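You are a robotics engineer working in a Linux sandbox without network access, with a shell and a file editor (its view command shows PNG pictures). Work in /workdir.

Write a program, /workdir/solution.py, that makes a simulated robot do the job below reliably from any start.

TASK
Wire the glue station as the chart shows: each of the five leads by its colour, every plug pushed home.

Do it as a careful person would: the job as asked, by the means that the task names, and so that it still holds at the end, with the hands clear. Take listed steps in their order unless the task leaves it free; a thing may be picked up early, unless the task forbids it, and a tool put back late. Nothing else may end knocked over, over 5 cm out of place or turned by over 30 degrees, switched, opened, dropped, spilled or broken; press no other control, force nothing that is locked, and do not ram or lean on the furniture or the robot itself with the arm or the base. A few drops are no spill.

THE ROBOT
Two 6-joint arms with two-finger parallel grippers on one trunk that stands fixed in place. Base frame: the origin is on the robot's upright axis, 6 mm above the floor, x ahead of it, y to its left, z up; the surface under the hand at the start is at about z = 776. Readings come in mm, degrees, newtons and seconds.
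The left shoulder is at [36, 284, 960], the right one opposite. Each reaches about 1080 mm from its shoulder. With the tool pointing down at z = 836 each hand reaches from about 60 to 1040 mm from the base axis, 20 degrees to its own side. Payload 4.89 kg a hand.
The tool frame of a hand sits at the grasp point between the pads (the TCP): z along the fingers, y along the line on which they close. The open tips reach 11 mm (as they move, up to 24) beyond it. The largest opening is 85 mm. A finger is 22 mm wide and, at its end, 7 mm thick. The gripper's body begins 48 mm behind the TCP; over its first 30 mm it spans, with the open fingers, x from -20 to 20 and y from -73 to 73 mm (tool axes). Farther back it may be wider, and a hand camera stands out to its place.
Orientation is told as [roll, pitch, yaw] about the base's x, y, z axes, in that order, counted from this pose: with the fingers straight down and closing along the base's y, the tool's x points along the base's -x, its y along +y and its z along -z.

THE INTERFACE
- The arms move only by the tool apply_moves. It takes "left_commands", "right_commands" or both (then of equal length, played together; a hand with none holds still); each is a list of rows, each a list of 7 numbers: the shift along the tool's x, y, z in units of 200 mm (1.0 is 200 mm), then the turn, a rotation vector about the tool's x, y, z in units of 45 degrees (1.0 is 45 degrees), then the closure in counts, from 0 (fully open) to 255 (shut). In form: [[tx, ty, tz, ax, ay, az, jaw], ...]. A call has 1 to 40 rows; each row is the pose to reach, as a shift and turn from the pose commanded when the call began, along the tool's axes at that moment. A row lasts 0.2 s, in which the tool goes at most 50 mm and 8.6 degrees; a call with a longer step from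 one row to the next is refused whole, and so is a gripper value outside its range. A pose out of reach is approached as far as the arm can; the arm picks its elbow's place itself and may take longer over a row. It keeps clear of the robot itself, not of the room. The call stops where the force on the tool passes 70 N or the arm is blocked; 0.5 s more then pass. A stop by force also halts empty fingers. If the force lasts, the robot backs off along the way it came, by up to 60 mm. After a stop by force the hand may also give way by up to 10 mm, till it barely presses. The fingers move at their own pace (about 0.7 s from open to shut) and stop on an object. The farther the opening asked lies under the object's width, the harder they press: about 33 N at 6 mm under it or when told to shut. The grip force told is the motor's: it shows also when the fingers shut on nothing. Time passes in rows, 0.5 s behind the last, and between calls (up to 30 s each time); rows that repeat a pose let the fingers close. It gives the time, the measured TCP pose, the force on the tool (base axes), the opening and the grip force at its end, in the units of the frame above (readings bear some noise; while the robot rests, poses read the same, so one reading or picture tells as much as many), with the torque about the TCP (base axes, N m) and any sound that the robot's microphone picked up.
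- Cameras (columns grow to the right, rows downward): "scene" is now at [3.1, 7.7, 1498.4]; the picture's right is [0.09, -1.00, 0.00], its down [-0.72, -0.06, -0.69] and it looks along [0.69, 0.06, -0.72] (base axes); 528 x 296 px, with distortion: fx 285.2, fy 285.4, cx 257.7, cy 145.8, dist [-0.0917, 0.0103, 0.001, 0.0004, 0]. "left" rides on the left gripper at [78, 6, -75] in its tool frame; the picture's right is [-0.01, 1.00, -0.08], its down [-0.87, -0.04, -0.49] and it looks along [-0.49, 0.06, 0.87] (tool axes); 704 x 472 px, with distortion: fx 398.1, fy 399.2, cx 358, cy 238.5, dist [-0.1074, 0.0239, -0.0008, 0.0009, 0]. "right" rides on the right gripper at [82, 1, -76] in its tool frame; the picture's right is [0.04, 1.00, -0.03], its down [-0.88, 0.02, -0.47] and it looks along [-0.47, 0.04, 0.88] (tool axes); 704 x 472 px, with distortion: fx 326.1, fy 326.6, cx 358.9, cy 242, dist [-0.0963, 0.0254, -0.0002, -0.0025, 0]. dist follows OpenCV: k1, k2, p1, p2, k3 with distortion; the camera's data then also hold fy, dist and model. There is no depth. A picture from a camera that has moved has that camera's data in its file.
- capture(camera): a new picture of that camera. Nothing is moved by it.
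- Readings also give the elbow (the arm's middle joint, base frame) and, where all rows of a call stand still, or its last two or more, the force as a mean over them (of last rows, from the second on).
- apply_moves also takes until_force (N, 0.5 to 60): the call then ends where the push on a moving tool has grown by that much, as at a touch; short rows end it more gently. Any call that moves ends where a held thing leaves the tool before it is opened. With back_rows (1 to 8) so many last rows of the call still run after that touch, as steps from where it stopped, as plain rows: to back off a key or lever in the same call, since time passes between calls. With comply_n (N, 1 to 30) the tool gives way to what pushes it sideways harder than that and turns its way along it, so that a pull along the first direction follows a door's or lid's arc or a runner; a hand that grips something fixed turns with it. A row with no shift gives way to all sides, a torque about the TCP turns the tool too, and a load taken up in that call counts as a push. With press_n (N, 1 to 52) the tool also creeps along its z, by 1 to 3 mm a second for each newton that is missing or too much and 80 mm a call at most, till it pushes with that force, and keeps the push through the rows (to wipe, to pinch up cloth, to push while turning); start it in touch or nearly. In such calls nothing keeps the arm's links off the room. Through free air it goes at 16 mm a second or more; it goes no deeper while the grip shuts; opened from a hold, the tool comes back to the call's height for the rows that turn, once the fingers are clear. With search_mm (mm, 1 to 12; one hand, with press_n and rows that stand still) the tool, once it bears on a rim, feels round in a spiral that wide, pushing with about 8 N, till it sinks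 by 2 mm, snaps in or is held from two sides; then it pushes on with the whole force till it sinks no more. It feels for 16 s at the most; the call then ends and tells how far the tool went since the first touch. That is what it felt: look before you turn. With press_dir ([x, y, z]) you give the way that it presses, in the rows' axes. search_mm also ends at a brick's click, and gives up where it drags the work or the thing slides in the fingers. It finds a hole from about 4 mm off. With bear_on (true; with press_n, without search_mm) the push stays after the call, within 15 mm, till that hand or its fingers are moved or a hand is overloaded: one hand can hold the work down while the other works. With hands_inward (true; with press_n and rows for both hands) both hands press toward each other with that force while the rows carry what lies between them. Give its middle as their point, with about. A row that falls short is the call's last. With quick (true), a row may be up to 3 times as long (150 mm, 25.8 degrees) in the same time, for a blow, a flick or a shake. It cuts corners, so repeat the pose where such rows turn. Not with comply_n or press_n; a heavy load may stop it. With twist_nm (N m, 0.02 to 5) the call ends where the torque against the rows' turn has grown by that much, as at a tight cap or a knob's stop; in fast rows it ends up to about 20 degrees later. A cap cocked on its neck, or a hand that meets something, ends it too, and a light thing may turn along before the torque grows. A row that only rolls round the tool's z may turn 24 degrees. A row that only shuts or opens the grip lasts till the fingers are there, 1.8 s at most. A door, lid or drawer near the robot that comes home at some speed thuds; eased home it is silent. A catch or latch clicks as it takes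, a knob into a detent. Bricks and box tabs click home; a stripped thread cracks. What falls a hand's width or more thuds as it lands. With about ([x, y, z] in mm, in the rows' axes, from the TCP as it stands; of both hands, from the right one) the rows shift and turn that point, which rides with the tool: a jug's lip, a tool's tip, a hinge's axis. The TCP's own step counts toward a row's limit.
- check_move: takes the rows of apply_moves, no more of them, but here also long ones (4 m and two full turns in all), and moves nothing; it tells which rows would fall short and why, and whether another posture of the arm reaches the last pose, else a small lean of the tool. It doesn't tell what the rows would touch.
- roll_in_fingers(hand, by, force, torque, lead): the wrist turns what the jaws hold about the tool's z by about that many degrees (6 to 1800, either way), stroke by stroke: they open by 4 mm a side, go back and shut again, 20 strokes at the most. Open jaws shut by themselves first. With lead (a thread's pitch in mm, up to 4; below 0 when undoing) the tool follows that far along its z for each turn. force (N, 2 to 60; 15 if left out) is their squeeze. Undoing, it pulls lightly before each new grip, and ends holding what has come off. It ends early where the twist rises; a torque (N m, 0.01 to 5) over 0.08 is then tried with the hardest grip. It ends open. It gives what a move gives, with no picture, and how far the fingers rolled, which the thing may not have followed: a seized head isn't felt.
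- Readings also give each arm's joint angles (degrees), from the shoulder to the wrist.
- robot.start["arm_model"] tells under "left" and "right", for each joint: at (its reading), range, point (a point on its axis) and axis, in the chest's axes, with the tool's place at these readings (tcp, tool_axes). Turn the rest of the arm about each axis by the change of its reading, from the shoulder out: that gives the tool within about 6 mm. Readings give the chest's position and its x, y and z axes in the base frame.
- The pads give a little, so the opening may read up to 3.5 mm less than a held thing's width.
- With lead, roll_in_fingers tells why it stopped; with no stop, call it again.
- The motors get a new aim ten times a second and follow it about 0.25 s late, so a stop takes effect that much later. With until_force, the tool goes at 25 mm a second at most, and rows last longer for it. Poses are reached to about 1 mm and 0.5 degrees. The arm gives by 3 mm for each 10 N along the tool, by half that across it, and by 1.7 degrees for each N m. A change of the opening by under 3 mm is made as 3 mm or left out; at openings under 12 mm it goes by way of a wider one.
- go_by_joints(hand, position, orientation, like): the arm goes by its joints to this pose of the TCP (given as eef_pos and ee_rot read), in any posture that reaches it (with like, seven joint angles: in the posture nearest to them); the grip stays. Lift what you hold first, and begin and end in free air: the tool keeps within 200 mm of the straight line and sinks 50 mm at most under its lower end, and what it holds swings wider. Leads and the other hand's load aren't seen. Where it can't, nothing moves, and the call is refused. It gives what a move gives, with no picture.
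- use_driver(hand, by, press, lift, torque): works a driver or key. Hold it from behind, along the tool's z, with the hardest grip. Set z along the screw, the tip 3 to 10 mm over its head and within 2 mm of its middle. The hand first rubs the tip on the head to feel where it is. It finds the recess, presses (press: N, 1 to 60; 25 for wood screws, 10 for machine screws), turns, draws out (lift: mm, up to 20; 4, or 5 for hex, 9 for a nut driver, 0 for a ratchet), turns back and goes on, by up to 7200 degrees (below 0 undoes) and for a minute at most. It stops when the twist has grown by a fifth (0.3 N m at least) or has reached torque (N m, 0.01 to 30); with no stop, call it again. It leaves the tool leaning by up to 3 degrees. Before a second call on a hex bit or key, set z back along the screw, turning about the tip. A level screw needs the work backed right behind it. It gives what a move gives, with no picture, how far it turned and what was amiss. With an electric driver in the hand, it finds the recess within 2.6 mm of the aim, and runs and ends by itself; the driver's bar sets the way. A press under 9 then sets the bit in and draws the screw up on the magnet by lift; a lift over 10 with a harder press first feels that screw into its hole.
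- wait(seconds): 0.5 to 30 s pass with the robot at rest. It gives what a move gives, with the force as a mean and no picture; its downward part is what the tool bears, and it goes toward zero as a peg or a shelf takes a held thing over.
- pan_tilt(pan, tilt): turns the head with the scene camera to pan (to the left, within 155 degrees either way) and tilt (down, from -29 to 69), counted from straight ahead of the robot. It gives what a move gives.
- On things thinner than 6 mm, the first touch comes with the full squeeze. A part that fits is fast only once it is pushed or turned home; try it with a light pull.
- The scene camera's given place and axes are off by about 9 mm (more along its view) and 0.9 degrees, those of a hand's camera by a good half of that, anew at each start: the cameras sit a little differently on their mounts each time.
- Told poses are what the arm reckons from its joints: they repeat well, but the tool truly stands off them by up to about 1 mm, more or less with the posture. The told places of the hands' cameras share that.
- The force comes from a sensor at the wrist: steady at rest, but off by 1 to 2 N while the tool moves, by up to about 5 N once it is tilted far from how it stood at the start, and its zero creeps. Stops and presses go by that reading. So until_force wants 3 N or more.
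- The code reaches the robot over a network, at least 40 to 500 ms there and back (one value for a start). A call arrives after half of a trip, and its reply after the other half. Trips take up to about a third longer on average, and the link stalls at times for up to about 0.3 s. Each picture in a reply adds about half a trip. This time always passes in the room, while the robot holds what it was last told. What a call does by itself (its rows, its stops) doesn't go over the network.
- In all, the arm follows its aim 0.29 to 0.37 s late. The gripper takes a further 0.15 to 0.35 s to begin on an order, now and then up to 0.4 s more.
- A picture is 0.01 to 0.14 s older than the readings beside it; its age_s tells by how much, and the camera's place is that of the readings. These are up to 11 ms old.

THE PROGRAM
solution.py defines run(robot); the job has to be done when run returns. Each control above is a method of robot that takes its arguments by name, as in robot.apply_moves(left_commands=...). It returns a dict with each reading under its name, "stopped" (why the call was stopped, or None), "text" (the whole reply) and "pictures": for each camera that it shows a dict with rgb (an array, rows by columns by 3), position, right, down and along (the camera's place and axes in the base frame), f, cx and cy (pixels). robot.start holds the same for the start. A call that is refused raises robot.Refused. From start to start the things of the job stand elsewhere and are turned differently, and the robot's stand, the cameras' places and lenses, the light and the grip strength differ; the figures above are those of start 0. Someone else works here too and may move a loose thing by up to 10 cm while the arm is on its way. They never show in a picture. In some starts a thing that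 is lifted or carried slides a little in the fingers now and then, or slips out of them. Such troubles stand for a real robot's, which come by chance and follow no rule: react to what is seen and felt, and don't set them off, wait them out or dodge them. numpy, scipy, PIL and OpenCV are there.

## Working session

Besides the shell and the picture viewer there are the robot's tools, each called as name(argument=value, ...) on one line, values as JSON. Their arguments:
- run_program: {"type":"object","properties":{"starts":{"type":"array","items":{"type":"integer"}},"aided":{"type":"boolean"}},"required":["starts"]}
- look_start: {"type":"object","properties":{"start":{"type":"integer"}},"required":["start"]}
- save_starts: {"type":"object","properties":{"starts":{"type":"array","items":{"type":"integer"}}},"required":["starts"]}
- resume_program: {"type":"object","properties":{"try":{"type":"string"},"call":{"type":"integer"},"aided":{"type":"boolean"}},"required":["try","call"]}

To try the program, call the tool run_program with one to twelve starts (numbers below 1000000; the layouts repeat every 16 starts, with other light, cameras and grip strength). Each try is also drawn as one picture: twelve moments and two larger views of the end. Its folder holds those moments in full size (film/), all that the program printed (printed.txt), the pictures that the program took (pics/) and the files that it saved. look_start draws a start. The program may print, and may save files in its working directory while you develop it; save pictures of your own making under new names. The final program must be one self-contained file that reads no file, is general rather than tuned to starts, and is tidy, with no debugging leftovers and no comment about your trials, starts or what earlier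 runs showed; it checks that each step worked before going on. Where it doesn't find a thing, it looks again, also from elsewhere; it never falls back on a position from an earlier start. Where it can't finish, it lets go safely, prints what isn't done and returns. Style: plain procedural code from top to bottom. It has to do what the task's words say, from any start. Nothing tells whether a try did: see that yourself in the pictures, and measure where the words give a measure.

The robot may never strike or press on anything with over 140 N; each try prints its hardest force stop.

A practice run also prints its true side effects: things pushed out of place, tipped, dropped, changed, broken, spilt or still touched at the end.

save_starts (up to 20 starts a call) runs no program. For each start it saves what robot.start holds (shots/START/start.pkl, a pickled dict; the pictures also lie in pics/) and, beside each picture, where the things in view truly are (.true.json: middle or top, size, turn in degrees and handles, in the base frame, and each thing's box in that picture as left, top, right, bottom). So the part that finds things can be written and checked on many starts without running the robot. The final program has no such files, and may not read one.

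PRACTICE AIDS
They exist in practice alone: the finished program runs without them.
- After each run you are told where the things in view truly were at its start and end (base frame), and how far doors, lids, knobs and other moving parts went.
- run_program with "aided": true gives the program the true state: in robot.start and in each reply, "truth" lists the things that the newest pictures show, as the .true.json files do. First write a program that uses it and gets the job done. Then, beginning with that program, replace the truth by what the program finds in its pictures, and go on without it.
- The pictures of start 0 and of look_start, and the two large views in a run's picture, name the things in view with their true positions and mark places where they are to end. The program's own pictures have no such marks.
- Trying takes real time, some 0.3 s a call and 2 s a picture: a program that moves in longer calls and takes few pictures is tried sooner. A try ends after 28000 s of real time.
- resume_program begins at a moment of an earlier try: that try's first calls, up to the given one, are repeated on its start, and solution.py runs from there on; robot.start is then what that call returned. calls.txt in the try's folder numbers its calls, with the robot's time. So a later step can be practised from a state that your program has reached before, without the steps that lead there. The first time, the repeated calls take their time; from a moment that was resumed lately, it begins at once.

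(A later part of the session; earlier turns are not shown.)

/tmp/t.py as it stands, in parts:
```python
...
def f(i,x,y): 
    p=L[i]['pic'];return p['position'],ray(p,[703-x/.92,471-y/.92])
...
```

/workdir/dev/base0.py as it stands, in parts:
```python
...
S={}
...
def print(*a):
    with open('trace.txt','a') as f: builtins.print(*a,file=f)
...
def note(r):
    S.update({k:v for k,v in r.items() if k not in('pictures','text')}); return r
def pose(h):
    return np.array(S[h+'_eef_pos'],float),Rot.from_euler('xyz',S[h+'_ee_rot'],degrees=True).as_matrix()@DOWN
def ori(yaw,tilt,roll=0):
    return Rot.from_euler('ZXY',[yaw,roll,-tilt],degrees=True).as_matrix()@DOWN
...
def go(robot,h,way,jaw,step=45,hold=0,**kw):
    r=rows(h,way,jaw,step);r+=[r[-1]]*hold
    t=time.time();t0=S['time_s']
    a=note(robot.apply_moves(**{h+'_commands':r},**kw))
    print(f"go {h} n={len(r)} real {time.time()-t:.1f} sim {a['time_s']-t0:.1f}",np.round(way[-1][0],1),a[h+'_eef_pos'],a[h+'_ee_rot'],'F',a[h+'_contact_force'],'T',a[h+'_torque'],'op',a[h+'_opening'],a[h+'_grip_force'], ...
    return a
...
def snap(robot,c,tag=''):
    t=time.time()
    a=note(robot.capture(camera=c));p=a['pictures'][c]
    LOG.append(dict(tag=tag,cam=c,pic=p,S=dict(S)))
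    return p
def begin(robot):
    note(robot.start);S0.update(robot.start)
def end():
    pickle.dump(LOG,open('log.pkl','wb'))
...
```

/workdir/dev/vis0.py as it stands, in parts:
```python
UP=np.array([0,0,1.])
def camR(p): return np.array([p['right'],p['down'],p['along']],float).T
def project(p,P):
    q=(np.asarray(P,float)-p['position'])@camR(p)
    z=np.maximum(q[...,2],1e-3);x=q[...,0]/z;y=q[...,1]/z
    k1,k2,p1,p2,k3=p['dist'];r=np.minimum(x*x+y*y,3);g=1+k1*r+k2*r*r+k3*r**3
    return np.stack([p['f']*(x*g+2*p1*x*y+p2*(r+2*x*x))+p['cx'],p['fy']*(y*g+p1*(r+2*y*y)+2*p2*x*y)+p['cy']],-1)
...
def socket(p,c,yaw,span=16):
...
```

View /workdir/v/a.png

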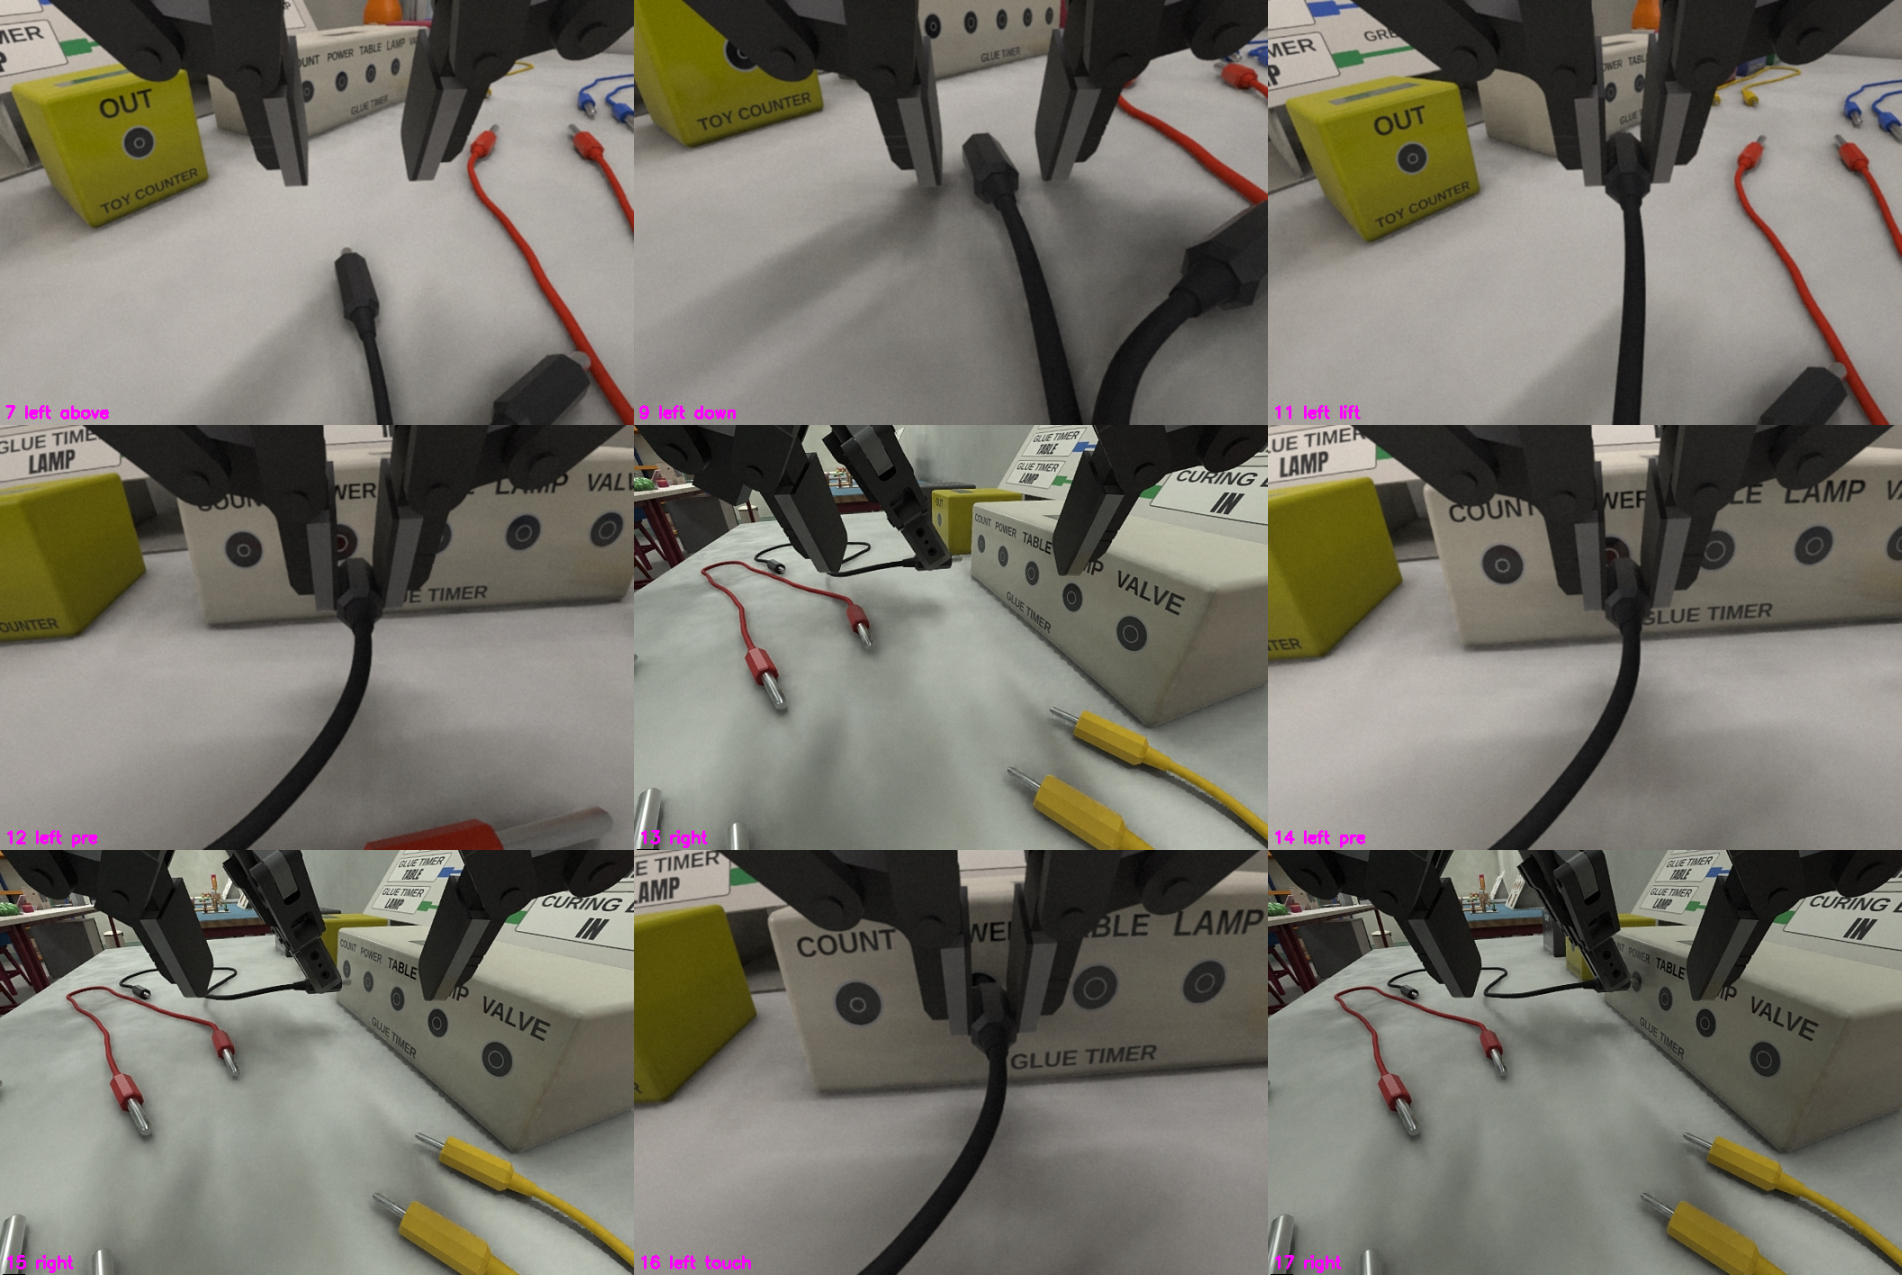

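```bash
cd /workdir; cat dev/base0.py dev/vis0.py - > /tmp/t.py <<'E'
from builtins import print
from scipy.optimize import least_squares
np.set_printoptions(precision=2,suppress=True,linewidth=150)
L=[e for e in pickle.load(open('runs/004_start0/log.pkl','rb')) if e['tag']=='cal']
def P(e): S.update(e['S']);return pose('left')
def fixed(e,x):
    p=dict(e['pic']);t,R=P(e);C=camR(p)
    p['position']=p['position']+R@x[:3];C=C@Rot.from_rotvec(x[3:6],degrees=True).as_matrix()
    p['right'],p['down'],p['along']=C.T;p['f']*=1+x[6]/100;p['fy']*=1+x[6]/100;return p
for e in L:
    t,R=P(e);print(R.T@(e['pic']['position']-t),Rot.from_matrix(R.T@camR(e['pic'])).as_rotvec(degrees=True))
x=np.zeros(7);x[:3]=[-5,0,8];u=np.array([.07,1,0]);X=np.array([[825,35,815]+u*44*k for k in(1,0,-1,-2,-3)])
for it in range(3):
    obs=[]
    for i,e in enumerate(L):
        p=fixed(e,x)
        for j in range(5):
            c,r,sc=socket(p,X[j],-4,12)
            if sc>.82: obs.append((i,j,project(p,c),r))
    for fp in (.01,3):
        def res(v):
            ps=[fixed(e,v) for e in L];Y=v[7:].reshape(-1,3)
            return np.r_[np.concatenate([project(ps[i],Y[j])-uv for i,j,uv,r in obs])/.3,v[:3]/8,v[3:6]/.8,v[6]/fp]
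        s=least_squares(res,np.r_[x,X.ravel()]);x=s.x[:7];X=s.x[7:].reshape(-1,3)
        if it==2: print(len(obs),x,np.std(s.fun[:-7])*.3,np.sqrt(np.diag(np.linalg.inv(s.jac.T@s.jac)))[:10]);print(X)
print(np.array([o[3] for o in obs]))
E
python /tmp/t.py; tail -4 runs/004_start0/calls.txt
cat dev/base0.py dev/vis0.py - > solution.py <<'E'
def hd(y): return np.array([np.cos(np.radians(y)),np.sin(np.radians(y)),0])
def tr(n): print([(t['centre'],t.get('tilt')) for t in S['truth'] if t['name']==n])
def run(robot):
    begin(robot)
    try:
        h='left';p,R=pose(h);d=hd(-7)
        a=go(robot,h,[(p+d*16,R)],255,step=1,until_force=15);snap(robot,'right');tr('black plug')
        a=go(robot,h,[pose(h)],255,hold=3,press_n=25,search_mm=5,press_dir=list(R.T@d));print(a['text'][-400:]);snap(robot,h);snap(robot,'right');tr('black plug')
        p,R=pose(h)
        a=go(robot,h,[(p+d*16,R)],255,step=1,until_force=40);snap(robot,h);snap(robot,'right');tr('black plug')
    finally:
        end()
E
```

```text
[ 78.56   4.51 -75.41] [-26.69 -20.07  89.13]
[ 78.65   4.96 -75.53] [-26.73 -20.07  89.19]
[ 78.61   5.19 -75.43] [-26.64 -20.07  89.2 ]
[ 78.51   5.16 -75.42] [-26.72 -20.03  89.16]
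[ 78.54   5.26 -75.6 ] [-26.61 -20.16  89.18]
[ 78.51   5.33 -75.58] [-26.64 -20.03  89.13]
[ 78.82   5.17 -75.38] [-26.69 -20.    89.13]
30 [-9.71  1.82  8.55 -0.16  0.4  -0.04  0.  ] 0.29061797163376696 [0.3  0.4  0.27 0.07 0.08 0.06 0.01 0.2  0.21 0.27]
[[829.06  82.34 817.55]
 [826.11  37.97 817.38]
 [823.11  -6.37 817.2 ]
 [820.12 -50.67 817.08]
 [817.37 -94.99 816.91]]
30 [-9.46  1.85  8.2  -0.18  0.38 -0.04  0.22] 0.2908594269123931 [0.98 0.41 1.3  0.1  0.1  0.06 0.82 0.2  0.21 0.28]
[[829.08  82.32 817.56]
 [826.11  37.96 817.4 ]
 [823.11  -6.37 817.22]
 [820.14 -50.68 817.08]
 [817.45 -95.04 816.89]]
[8.47 8.46 8.47 8.48 8.47 8.46 8.48 8.46 8.52 8.52 8.5  8.52 8.5  8.46 8.43 8.42 8.42 8.43 8.46 8.48 8.49 8.53 8.52 8.48 8.48 8.5  8.51 8.49 8.48
 8.49]
33 34.0 s capture
34 37.7 s apply_moves
35 37.8 s capture
36 37.9 s capture
```

resume_program(try="004_start0", call=36, aided=true)

```text
start 0: the program ran to its end; ended at 50 s after 8 calls; force stops 0; side effects: station black lead b is still touched; picture: runs/005_start0/film.png
truly, at the start (base frame, mm): black lead middle [601.0, 361.0, 779.0]; black plug middle [627.0, 226.0, 783.0], turned -30.0 degrees; black plug middle [694.0, 217.0, 782.0], turned 70.0 degrees; yellow lead middle [779.0, -284.0, 779.0]; yellow plug middle [750.0, -138.0, 782.0], turned 44.0 degrees; yellow plug middle [787.0, -118.0, 782.0], turned 26.0 degrees; red lead middle [604.0, 164.0, 779.0]; red plug middle [638.0, -11.0, 782.0], turned 7.0 degrees; red plug middle [700.0, 28.0, 782.0], turned -19.0 degrees; blue lead middle [615.0, -285.0, 779.0]; blue plug middle [610.0, -107.0, 782.0], turned -156.0 degrees; blue plug middle [644.0, -133.0, 782.0], turned -60.0 degrees; green lead middle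 [520.0, -127.0, 779.0]; green plug middle [498.0, 34.0, 782.0], turned 152.0 degrees; green plug middle [537.0, 24.0, 782.0], turned -32.0 degrees; bench cleaner bottle trigger middle [1002.0, -412.0, 966.0], turned to -0.0 degrees (shut 0.0, open 20.0)
truly, at the end (base frame, mm): black lead middle [695.0, 224.0, 785.0]; black plug middle [624.0, 213.0, 782.0], turned -151.0 degrees; black plug middle [811.0, 39.0, 817.0], turned -58.0 degrees; yellow lead middle [779.0, -284.0, 779.0]; yellow plug middle [750.0, -138.0, 782.0], turned 44.0 degrees; yellow plug middle [787.0, -118.0, 782.0], turned 26.0 degrees; red lead middle [604.0, 164.0, 779.0]; red plug middle [638.0, -11.0, 782.0], turned 5.0 degrees; red plug middle [700.0, 28.0, 782.0], turned -16.0 degrees; blue lead middle [615.0, -285.0, 779.0]; blue plug middle [610.0, -107.0, 782.0], turned -156.0 degrees; blue plug middle [644.0, -133.0, 782.0], turned -60.0 degrees; green lead middle [520.0, -127.0, 779.0]; green plug middle [498.0, 34.0, 782.0], turned 152.0 degrees; green plug middle [537.0, 24.0, 782.0], turned -32.0 degrees; wiring chart middle [1084.0, 106.0, 942.0], turned -94.0 degrees
truly, parts that move: bench cleaner bottle trigger turns from 0 (shut) to 20 (open) degrees: -0 at the start, -0 to -0 on the way, -0 at the end
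```

```bash
cd /workdir; d=$(ls -t runs | head -1); echo $d; cat runs/$d/trace.txt
```

```text
005_start0
go left n=16 real 2.6 sim 1.9 [808.5  36.6 840.2] [792.8, 37.8, 840.5] [0.2, -29.7, -7.1] F [0.5, -0.5, -0.9] T [0.09, 0.15, 0.03] op 12.8 32.8 stopped in row 6 (left hand): the force on the tool changed by as much as was asked; the commanded pose now lies on the row's line, as far along as the tool got {'stopped in row 6 (left hand)': "the force on the tool changed by as much as was asked; the commanded pose now lies on the row's line, as far along as the tool got"}
[([624.0, 213.0, 782.0], 90), ([802.0, 37.0, 819.0], 90)]
go left n=4 real 9.9 sim 6.1 [792.8  37.8 840.5] [806.0, 39.6, 838.7] [0.5, -22.2, -5.4] F [-2.2, -0.4, 0.1] T [0.04, 0.17, 0.01] op 12.8 33.0 stopped in row 4 (left hand): it sank and bears again, or is held from two sides; the commanded pose is now the measured one {'left_mean force': [-9.81, 0.93, 0.19], 'right_mean force': [0.27, -1.27, -0.93], 'the left tool went since the first touch': [13.3, 1.3, -2.0], 'heard': 'snap', 'stopped in row 4 (left hand)': 'it sank and bears again, or is held from two sides; the commanded pose is now the measured one'}
8.2]
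left joints allow a turn about the tool's z of: [180.0, -160.0]
the left tool went since the first touch: [13.3, 1.3, -2.0]
chest position: [-0.1, -0.0, 960.0]
chest axes: [[1.0, 0.0, 0.0001], [0.0, 1.0, 0.0], [-0.0001, 0.0, 1.0]]
head pan, tilt: [5.0, 46.0]
heard: snap
stopped in row 4 (left hand): it sank and bears again, or is held from two sides; the commanded pose is now the measured one
[([624.0, 213.0, 782.0], 90), ([811.0, 39.0, 817.0], 90)]
go left n=16 real 3.9 sim 3.7 [821.9  37.7 838.7] [806.8, 38.8, 838.7] [0.9, -20.4, -5.1] F [-5.2, -0.1, 1.6] T [0.09, 0.09, 0.13] op 12.8 33.0 stopped in row 15 (left hand): the force on the tool changed by as much as was asked; the commanded pose now lies on the row's line, as far along as the tool got {'stopped in row 15 (left hand)': "the force on the tool changed by as much as was asked; the commanded pose now lies on the row's line, as far along as the tool got"}
[([624.0, 213.0, 782.0], 90), ([811.0, 39.0, 817.0], 89)]
```

```bash
cd /workdir
sed -n 22,36p runs/004_start0/calls.txt
cat dev/base0.py dev/vis0.py - > solution.py <<'E'
def hd(y): return np.array([np.cos(np.radians(y)),np.sin(np.radians(y)),0])
def tr(n): return [(t['centre'],t.get('tilt')) for t in S['truth'] if t['name']==n][-1]
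def run(robot):
    begin(robot)
    try:
        h='left';d=hd(-3.8);u=hd(86.2);R=ori(-3.8,30);s=np.array([826.1,38,817.4]);t=s+UP*21.6-d*33.5
        def rep(tag,a):
            q=pose(h)[0]-t;print('##',tag,np.round([q@d,q@u,q[2]],1),a['left_ee_rot'],a.get('left_mean force',a['left_contact_force']),a.get('heard'),(a['stopped'] or '')[:18],tr('black plug'))
        for a,b in [(3,0),(0,2),(0,-2),(-2,0),(2,0),(1,0),(0,1),(0,0)]:
            o=t+a*u+b*UP
            go(robot,h,[(o-d*5,R)],255,step=8,hold=1)
            rep((a,b),go(robot,h,[(o+d*6,R)],255,step=1.2,until_force=6))
            p,Q=pose(h);go(robot,h,[(p-d*12,Q)],255,step=4)
        go(robot,h,[(t-d*3,R)],255,step=8,hold=1)
        for k in range(2,24,2):
            a=go(robot,h,[(t+d*2,R)],255,step=2,hold=2) if k==2 else note(robot.apply_moves(left_commands=[[*(R.T@d*2/200),0,0,0,255]]*3))
            rep(k,a)
        for k in range(16):
            a=note(robot.apply_moves(left_commands=[[*(-R.T@d*2/200),0,0,0,255]]*3));rep(-k,a)
    finally:
        end()
E
```

```text
22 23.3 s capture
23 24.6 s apply_moves
24 24.6 s capture
25 26.1 s apply_moves
26 26.2 s capture
27 28.7 s apply_moves
28 28.8 s capture
29 32.3 s apply_moves
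30 32.4 s capture
31 33.9 s apply_moves
32 33.9 s capture
33 34.0 s capture
34 37.7 s apply_moves
35 37.8 s capture
36 37.9 s capture
```

resume_program(try="004_start0", call=33, aided=true)

```text
start 0: the program ran to its end; ended at 108 s after 52 calls; force stops 0; side effects: station black lead b is still touched; picture: runs/006_start0/film.png
truly, at the start (base frame, mm): black lead middle [601.0, 361.0, 779.0]; black plug middle [627.0, 226.0, 783.0], turned -30.0 degrees; black plug middle [694.0, 217.0, 782.0], turned 70.0 degrees; yellow lead middle [779.0, -284.0, 779.0]; yellow plug middle [750.0, -138.0, 782.0], turned 44.0 degrees; yellow plug middle [787.0, -118.0, 782.0], turned 26.0 degrees; red lead middle [604.0, 164.0, 779.0]; red plug middle [638.0, -11.0, 782.0], turned 7.0 degrees; red plug middle [700.0, 28.0, 782.0], turned -19.0 degrees; blue lead middle [615.0, -285.0, 779.0]; blue plug middle [610.0, -107.0, 782.0], turned -156.0 degrees; blue plug middle [644.0, -133.0, 782.0], turned -60.0 degrees; green lead middle [520.0, -127.0, 779.0]; green plug middle [498.0, 34.0, 782.0], turned 152.0 degrees; green plug middle [537.0, 24.0, 782.0], turned -32.0 degrees; bench cleaner bottle trigger middle [1002.0, -412.0, 966.0], turned to -0.0 degrees (shut 0.0, open 20.0)
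truly, at the end (base frame, mm): black lead middle [688.0, 225.0, 785.0]; black plug middle [623.0, 213.0, 782.0], turned -152.0 degrees; black plug middle [790.0, 40.0, 817.0], turned -178.0 degrees; yellow lead middle [779.0, -284.0, 779.0]; yellow plug middle [750.0, -138.0, 782.0], turned 44.0 degrees; yellow plug middle [787.0, -118.0, 782.0], turned 26.0 degrees; red lead middle [604.0, 164.0, 779.0]; red plug middle [638.0, -11.0, 782.0], turned 5.0 degrees; red plug middle [700.0, 28.0, 782.0], turned -16.0 degrees; blue lead middle [615.0, -285.0, 779.0]; blue plug middle [610.0, -107.0, 782.0], turned -156.0 degrees; blue plug middle [644.0, -133.0, 782.0], turned -60.0 degrees; green lead middle [520.0, -127.0, 779.0]; green plug middle [498.0, 34.0, 782.0], turned 152.0 degrees; green plug middle [537.0, 24.0, 782.0], turned -32.0 degrees; wiring chart middle [1084.0, 106.0, 942.0], turned -94.0 degrees
truly, parts that move: bench cleaner bottle trigger turns from 0 (shut) to 20 (open) degrees: -0 at the start, -0 to -0 on the way, -0 at the end
```

```bash
cd /workdir; d=$(ls -t runs | head -1); echo $d; grep '##' runs/$d/trace.txt
```

```text
006_start0
## (3, 0) [ 0.   2.8 -0.5] [0.0, -30.0, -3.7] [-0.2, -0.8, -0.8] None stopped in row 8 ( ([802.0, 42.0, 817.0], 90)
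## (0, 2) [ 1.4 -0.   0.9] [0.1, -29.6, -3.8] [1.5, -0.7, -1.7] None stopped in row 9 ( ([803.0, 39.0, 818.0], 89)
## (0, -2) [ 1.6 -0.1 -1.6] [0.2, -30.1, -3.9] [0.9, -1.1, -1.1] None stopped in row 9 ( ([803.0, 40.0, 815.0], 90)
## (-2, 0) [ 1.2 -1.3 -0.2] [-0.4, -30.1, -3.6] [0.4, -0.4, -1.1] None stopped in row 8 ( ([803.0, 38.0, 817.0], 90)
## (2, 0) [ 1.6  0.9 -0.2] [0.0, -29.6, -4.1] [0.5, -0.8, -1.3] None stopped in row 10  ([803.0, 41.0, 817.0], 90)
## (1, 0) [ 3.2  0.3 -0.9] [-0.6, -30.3, -4.0] [3.4, -2.4, -1.0] None stopped in row 10  ([805.0, 39.0, 816.0], 90)
## (0, 1) [ 2.7 -0.1 -0.2] [0.2, -29.8, -4.2] [2.8, -0.5, -2.4] None stopped in row 9 ( ([804.0, 39.0, 817.0], 90)
## (0, 0) [ 4.1 -0.5 -0.6] [0.3, -30.1, -3.9] [-0.4, -0.1, -1.2] None stopped in row 10  ([806.0, 39.0, 816.0], 90)
## 2 [ 1.6 -0.5  0.5] [0.3, -30.0, -3.9] [-3.01, -0.47, -0.76] None  ([803.0, 39.0, 818.0], 90)
## 4 [ 2.8 -0.5 -0.4] [0.3, -29.9, -3.9] [-4.34, -0.15, -1.73] None  ([804.0, 39.0, 817.0], 90)
## 6 [ 3.7 -0.4 -0.5] [0.3, -29.8, -3.9] [-5.57, 0.46, -0.55] None  ([806.0, 39.0, 817.0], 90)
## 8 [ 5.  -0.7 -0.5] [0.4, -29.6, -3.9] [-7.65, 1.64, -1.24] None  ([807.0, 39.0, 817.0], 90)
## 10 [ 7.  -0.7 -0.2] [0.5, -29.5, -3.9] [-9.25, 2.46, -1.75] None  ([808.0, 39.0, 817.0], 89)
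## 12 [ 8.9 -0.6 -0.6] [0.5, -29.7, -3.9] [-9.55, 2.92, 0.14] snap  ([811.0, 39.0, 817.0], 90)
## 14 [ 9.9 -0.6 -0.5] [0.5, -29.5, -4.0] [-12.48, 2.89, -0.88] None  ([811.0, 39.0, 817.0], 90)
## 16 [10.  -0.6 -0.5] [0.5, -29.3, -4.0] [-18.57, 3.77, -0.11] None  ([811.0, 39.0, 817.0], 90)
## 18 [10.3 -0.5 -0.6] [0.6, -28.9, -4.1] [-23.35, 4.03, 0.88] None  ([812.0, 39.0, 816.0], 90)
## 20 [11.3 -0.6 -0.8] [0.6, -28.6, -4.2] [-26.65, 4.2, 1.3] None  ([812.0, 39.0, 816.0], 90)
## 22 [11.9 -0.4 -0.8] [0.6, -28.6, -4.3] [-30.47, 4.86, 1.6] None  ([812.0, 39.0, 816.0], 90)
## 0 [11.9 -0.4 -0.8] [0.6, -28.7, -4.3] [-23.85, 4.02, 1.12] None  ([812.0, 39.0, 816.0], 90)
## -1 [11.8 -0.4 -0.9] [0.6, -28.9, -4.3] [-17.81, 3.34, 0.55] None  ([811.0, 39.0, 816.0], 90)
## -2 [11.6 -0.4 -1. ] [0.4, -29.3, -4.3] [-11.77, 0.66, -0.64] None  ([811.0, 39.0, 816.0], 91)
## -3 [11.5 -0.4 -1.1] [0.4, -29.5, -4.2] [-8.5, -0.12, -1.14] None  ([811.0, 39.0, 816.0], 91)
## -4 [11.4 -0.3 -1.2] [0.4, -29.8, -4.2] [-2.77, -0.68, -1.98] None  ([811.0, 39.0, 816.0], 91)
## -5 [11.4 -0.5 -1.4] [0.3, -30.1, -4.2] [2.7, -1.01, -3.26] None  ([811.0, 39.0, 816.0], 91)
## -6 [11.2 -0.4 -1.5] [0.2, -30.5, -4.2] [9.61, -3.48, -4.02] None  ([811.0, 39.0, 816.0], 92)
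## -7 [ 9.3 -0.1 -1.6] [0.2, -30.4, -4.2] [10.72, -3.42, -5.3] None  ([809.0, 39.0, 816.0], 91)
## -8 [ 5.9 -0.1 -1.4] [0.2, -30.4, -4.2] [8.69, -2.63, -3.8] None  ([806.0, 39.0, 816.0], 91)
## -9 [2.2 0.2 0. ] [0.3, -30.2, -4.1] [1.98, -0.29, -1.82] pop  ([802.0, 40.0, 817.0], 91)
## -10 [-0.1 -0.1  0.1] [0.3, -30.2, -4.1] [0.96, -0.25, -1.36] None  ([800.0, 40.0, 817.0], 91)
## -11 [-2.3 -0.4 -0.3] [0.3, -30.2, -4.1] [1.01, -0.69, -0.88] None  ([798.0, 40.0, 817.0], 91)
## -12 [-2.9 -0.6 -0.3] [0.3, -30.2, -4.1] [1.44, -0.77, -0.75] None  ([797.0, 40.0, 817.0], 91)
## -13 [-6.   0.1  0. ] [0.3, -30.2, -4.1] [0.69, -0.73, -1.19] None  ([794.0, 40.0, 817.0], 91)
## -14 [-7.9 -0.2 -0.2] [0.3, -30.2, -4.1] [1.31, -0.23, -0.78] None  ([792.0, 40.0, 817.0], 91)
## -15 [-9.9 -0.5 -0.1] [0.3, -30.2, -4.1] [1.9, -0.06, -0.7] None  ([790.0, 40.0, 817.0], 91)
```

```bash
cd /workdir
mkdir -p src; cat > src/a_head.py <<'E'
"""Wires the glue station.

The hand cameras find the sockets and are calibrated on them. Each plug is then taken from
the table with the hand leaning back and pushed into its socket until it snaps home. A plug
that lies awkwardly is first laid down on a free spot.

Lengths are in mm and angles in degrees. A pose is (TCP position, yaw, tilt): yaw is the
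heading of the side away from the camera, tilt how far the fingers lean towards that heading.
"""
import itertools

import cv2
import numpy as np
from scipy import ndimage
from scipy.optimize import least_squares
from scipy.spatial.transform import Rotation

UP = np.array([0.0, 0.0, 1.0])
TOOL_DOWN = np.diag([-1.0, 1.0, -1.0])
SIDE = {"left": 1, "right": -1}
OTHER = {"left": "right", "right": "left"}
WIDE = 85.0
SHUT = 0.0

E
cat > src/b_geom.py <<'E'

# ---------------------------------------------------------------- geometry

def heading(yaw):
    yaw = np.radians(yaw)
    return np.stack([np.cos(yaw), np.sin(yaw), 0 * yaw], -1)


def yaw_of(vector):
    return float(np.degrees(np.arctan2(vector[1], vector[0])))


def wrap(angle):
    return (angle + 180) % 360 - 180


def length(vector):
    return np.linalg.norm(vector, axis=-1)


def at_height(point, z):
    return np.array([point[0], point[1], z], float)


def tool_axes(yaw, tilt):
    return Rotation.from_euler("ZY", [yaw, -tilt], degrees=True).as_matrix() @ TOOL_DOWN


def make_view(picture, mount=np.zeros(6)):
    """A picture with its camera; mount is a shift and a turn that correct the camera's place."""
    view = {"rgb": np.asarray(picture["rgb"], np.float32),
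            "place": np.array(picture["position"], float),
            "axes": np.array([picture["right"], picture["down"], picture["along"]], float).T,
            "lens": np.array([[picture["f"], 0, picture["cx"]],
                              [0, picture.get("fy", picture["f"]), picture["cy"]], [0, 0, 1]]),
            "dist": np.array(picture.get("dist", np.zeros(5)), float)}
    view["grey"] = view["rgb"].mean(2)
    return remounted(view, mount)


def remounted(view, mount):
    turn = Rotation.from_rotvec(mount[3:], degrees=True).as_matrix()
    return dict(view, place=view["place"] + view["axes"] @ mount[:3], axes=view["axes"] @ turn)


def project(view, points):
    local = (points - view["place"]) @ view["axes"]
    depth = np.maximum(local[..., 2], 1.0)
    x, y = local[..., 0] / depth, local[..., 1] / depth
    k1, k2, p1, p2, k3 = view["dist"]
    r = np.minimum(x * x + y * y, 3.0)
    gain = 1 + r * (k1 + r * (k2 + r * k3))
    bent = np.stack([x * gain + 2 * p1 * x * y + p2 * (r + 2 * x * x),
                     y * gain + 2 * p2 * x * y + p1 * (r + 2 * y * y)], -1)
    return bent * np.diag(view["lens"])[:2] + view["lens"][:2, 2]


def rays(view, pixels):
    flat = cv2.undistortPoints(np.array(pixels, float).reshape(-1, 1, 2), view["lens"], view["dist"])
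    return np.c_[flat.reshape(-1, 2), np.ones(len(flat))] @ view["axes"].T


def sample(image, pixels):
    pixels = pixels.astype(np.float32)
    return cv2.remap(image, pixels[..., 0], pixels[..., 1], cv2.INTER_LINEAR,
                     borderMode=cv2.BORDER_REPLICATE)


def in_sight(view, points):
    """Which points lie in the picture, and not behind the open fingers."""
    pixels = project(view, points)
    seen = ((pixels > 1) & (pixels < np.array(view["grey"].shape[::-1]) - 2)).all(-1)
    tcp, axes = view["tool"]
    camera = (view["place"] - tcp) @ axes
    ray = (points - view["place"]) @ axes
    for x in (13, -13):
        hit = camera + ray * ((x - camera[0]) / np.minimum(ray[..., :1], -1e-6))
        seen &= (hit[..., 2] > 14) | ((abs(hit[..., 1]) < 37) & (hit[..., 2] > -30))
    return seen


def triangulate(places, directions):
    """The point nearest to all the lines, and its largest distance from one of them."""
    directions = np.array(directions) / length(np.array(directions))[:, None]
    across = np.eye(3) - directions[:, :, None] * directions[:, None, :]
    point = np.linalg.lstsq(across.sum(0), np.einsum("nij,nj->i", across, places), rcond=None)[0]
    return point, length(np.cross(point - np.array(places), directions)).max()

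E
cat > src/e_sockets.py <<'E'

# ---------------------------------------------------------------- seeing the sockets

def five_spots(view, z):
    """Five dark spots in an evenly spaced row, left to right, as points at the height z."""
    grey = np.log(view["grey"] + 15)
    strength = np.zeros_like(grey)
    for size in (2.2, 3.0, 4.2, 6.0, 8.5):
        dy, dx = np.gradient(cv2.GaussianBlur(grey, (0, 0), size))
        (dyy, dxy), dxx = np.gradient(dy), np.gradient(dx, axis=1)
        strength = np.maximum(strength, size ** 2 * ((dxx + dyy) / 2 - np.hypot((dxx - dyy) / 2, dxy)))
    rows, columns = np.nonzero((strength == ndimage.maximum_filter(strength, 9)) & (strength > 0.07))
    order = np.argsort(-strength[rows, columns])[:80]
    if len(order) < 5:
        return None
    weight = strength[rows, columns][order]
    direction = rays(view, np.c_[columns, rows][order])
    spots = view["place"] + direction * (z - view["place"][2]) / np.minimum(direction[:, 2:], -1e-3)
    best, found = 0.06, None
    for first, last in itertools.permutations(spots, 2):
        span = first - last
        if 110 < span[1] < 260 and abs(span[0]) < 0.7 * span[1]:
            gaps = length(np.linspace(first, last, 5)[:, None] - spots)
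            chosen = gaps.argmin(1)
            score = weight[chosen].min() * (1 - (gaps.min(1).max() / (0.025 * length(span))) ** 2)
            if score > best:
                best, found = score, spots[chosen]
    return found


def timer_from(sightings):
    """The timer's sockets from the two sightings that agree best, or None."""
    best, found = 25.0, None
    for (a, spots_a), (b, spots_b) in itertools.combinations(sightings, 2):
        if length(a - b) < 150:
            continue
        fits = [triangulate([a, b], [p - a, q - b]) for p, q in zip(spots_a, spots_b)]
        points = np.array([point for point, _ in fits])
        error = max(miss for _, miss in fits) + np.ptp(points[:, 2])
        if error < best and 130 < length(points[0] - points[4]) < 230:
            best, found = error, points
    return found

E
cat src/a_head.py src/b_geom.py src/e_sockets.py - > /tmp/t.py <<'E'
import pickle,os,json
np.set_printoptions(precision=0,suppress=True,linewidth=170)
for s in range(16):
    d=pickle.load(open(f'shots/{s}/start.pkl','rb'))
    pics=list(d['pictures'].values())
    z=[t for t in json.load(open(f'shots/{s}/pics/000_scene.true.json'))['things'] if 'plug' in t['name']][2]['foot_top_z'][0]
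    if os.path.exists(f'runs/003_start{s}'): pics+=[e['pic'] for e in pickle.load(open(f'runs/003_start{s}/log.pkl','rb'))]
    V=[make_view(p) for p in pics];F=[five_spots(v,z+41) for v in V]
    t=timer_from([(v['place'],f) for v,f in zip(V,F) if f is not None])
    print(s,z,*[None if f is None else f[2,:2] for f in F],'=>',None if t is None else (t[2],round(yaw_of(t[0]-t[4])-90,1)))
E
python /tmp/t.py
```

```text
0 776.0 None [819.  38.] None None [816. -10.] [805. -12.] None [815.  -4.] => (array([810.,  -6., 821.]), -5.3)
1 698.0 None None None => None
2 704.0 None None None None None [ 786. -173.] [ 783. -153.] None => (array([ 797., -167.,  730.]), -6.1)
3 764.0 None [ 884. -149.] None None [ 875. -143.] [ 882. -147.] [ 877. -145.] None => (array([ 880., -147.,  804.]), -5.1)
4 792.0 None None None None [892.  87.] [889.  94.] None [887.  96.] => (array([881.,  92., 839.]), 0.5)
5 704.0 [807.  47.] None None [807.  47.] [802.  32.] [791.  25.] None [795.  29.] => (array([805.,  36., 731.]), 3.5)
6 714.0 None None None => None
7 700.0 None None None => None
8 792.0 [812. -29.] None None => None
9 758.0 None None [790.  88.] => None
10 697.0 None None None None [ 908. -137.] [ 887. -124.] [ 906. -130.] None => (array([ 888., -125.,  745.]), -2.8)
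11 756.0 None [782. 170.] None => None
12 760.0 None [837. -20.] None => None
13 766.0 None None None => None
14 770.0 None None None => None
15 784.0 None None None => None
```

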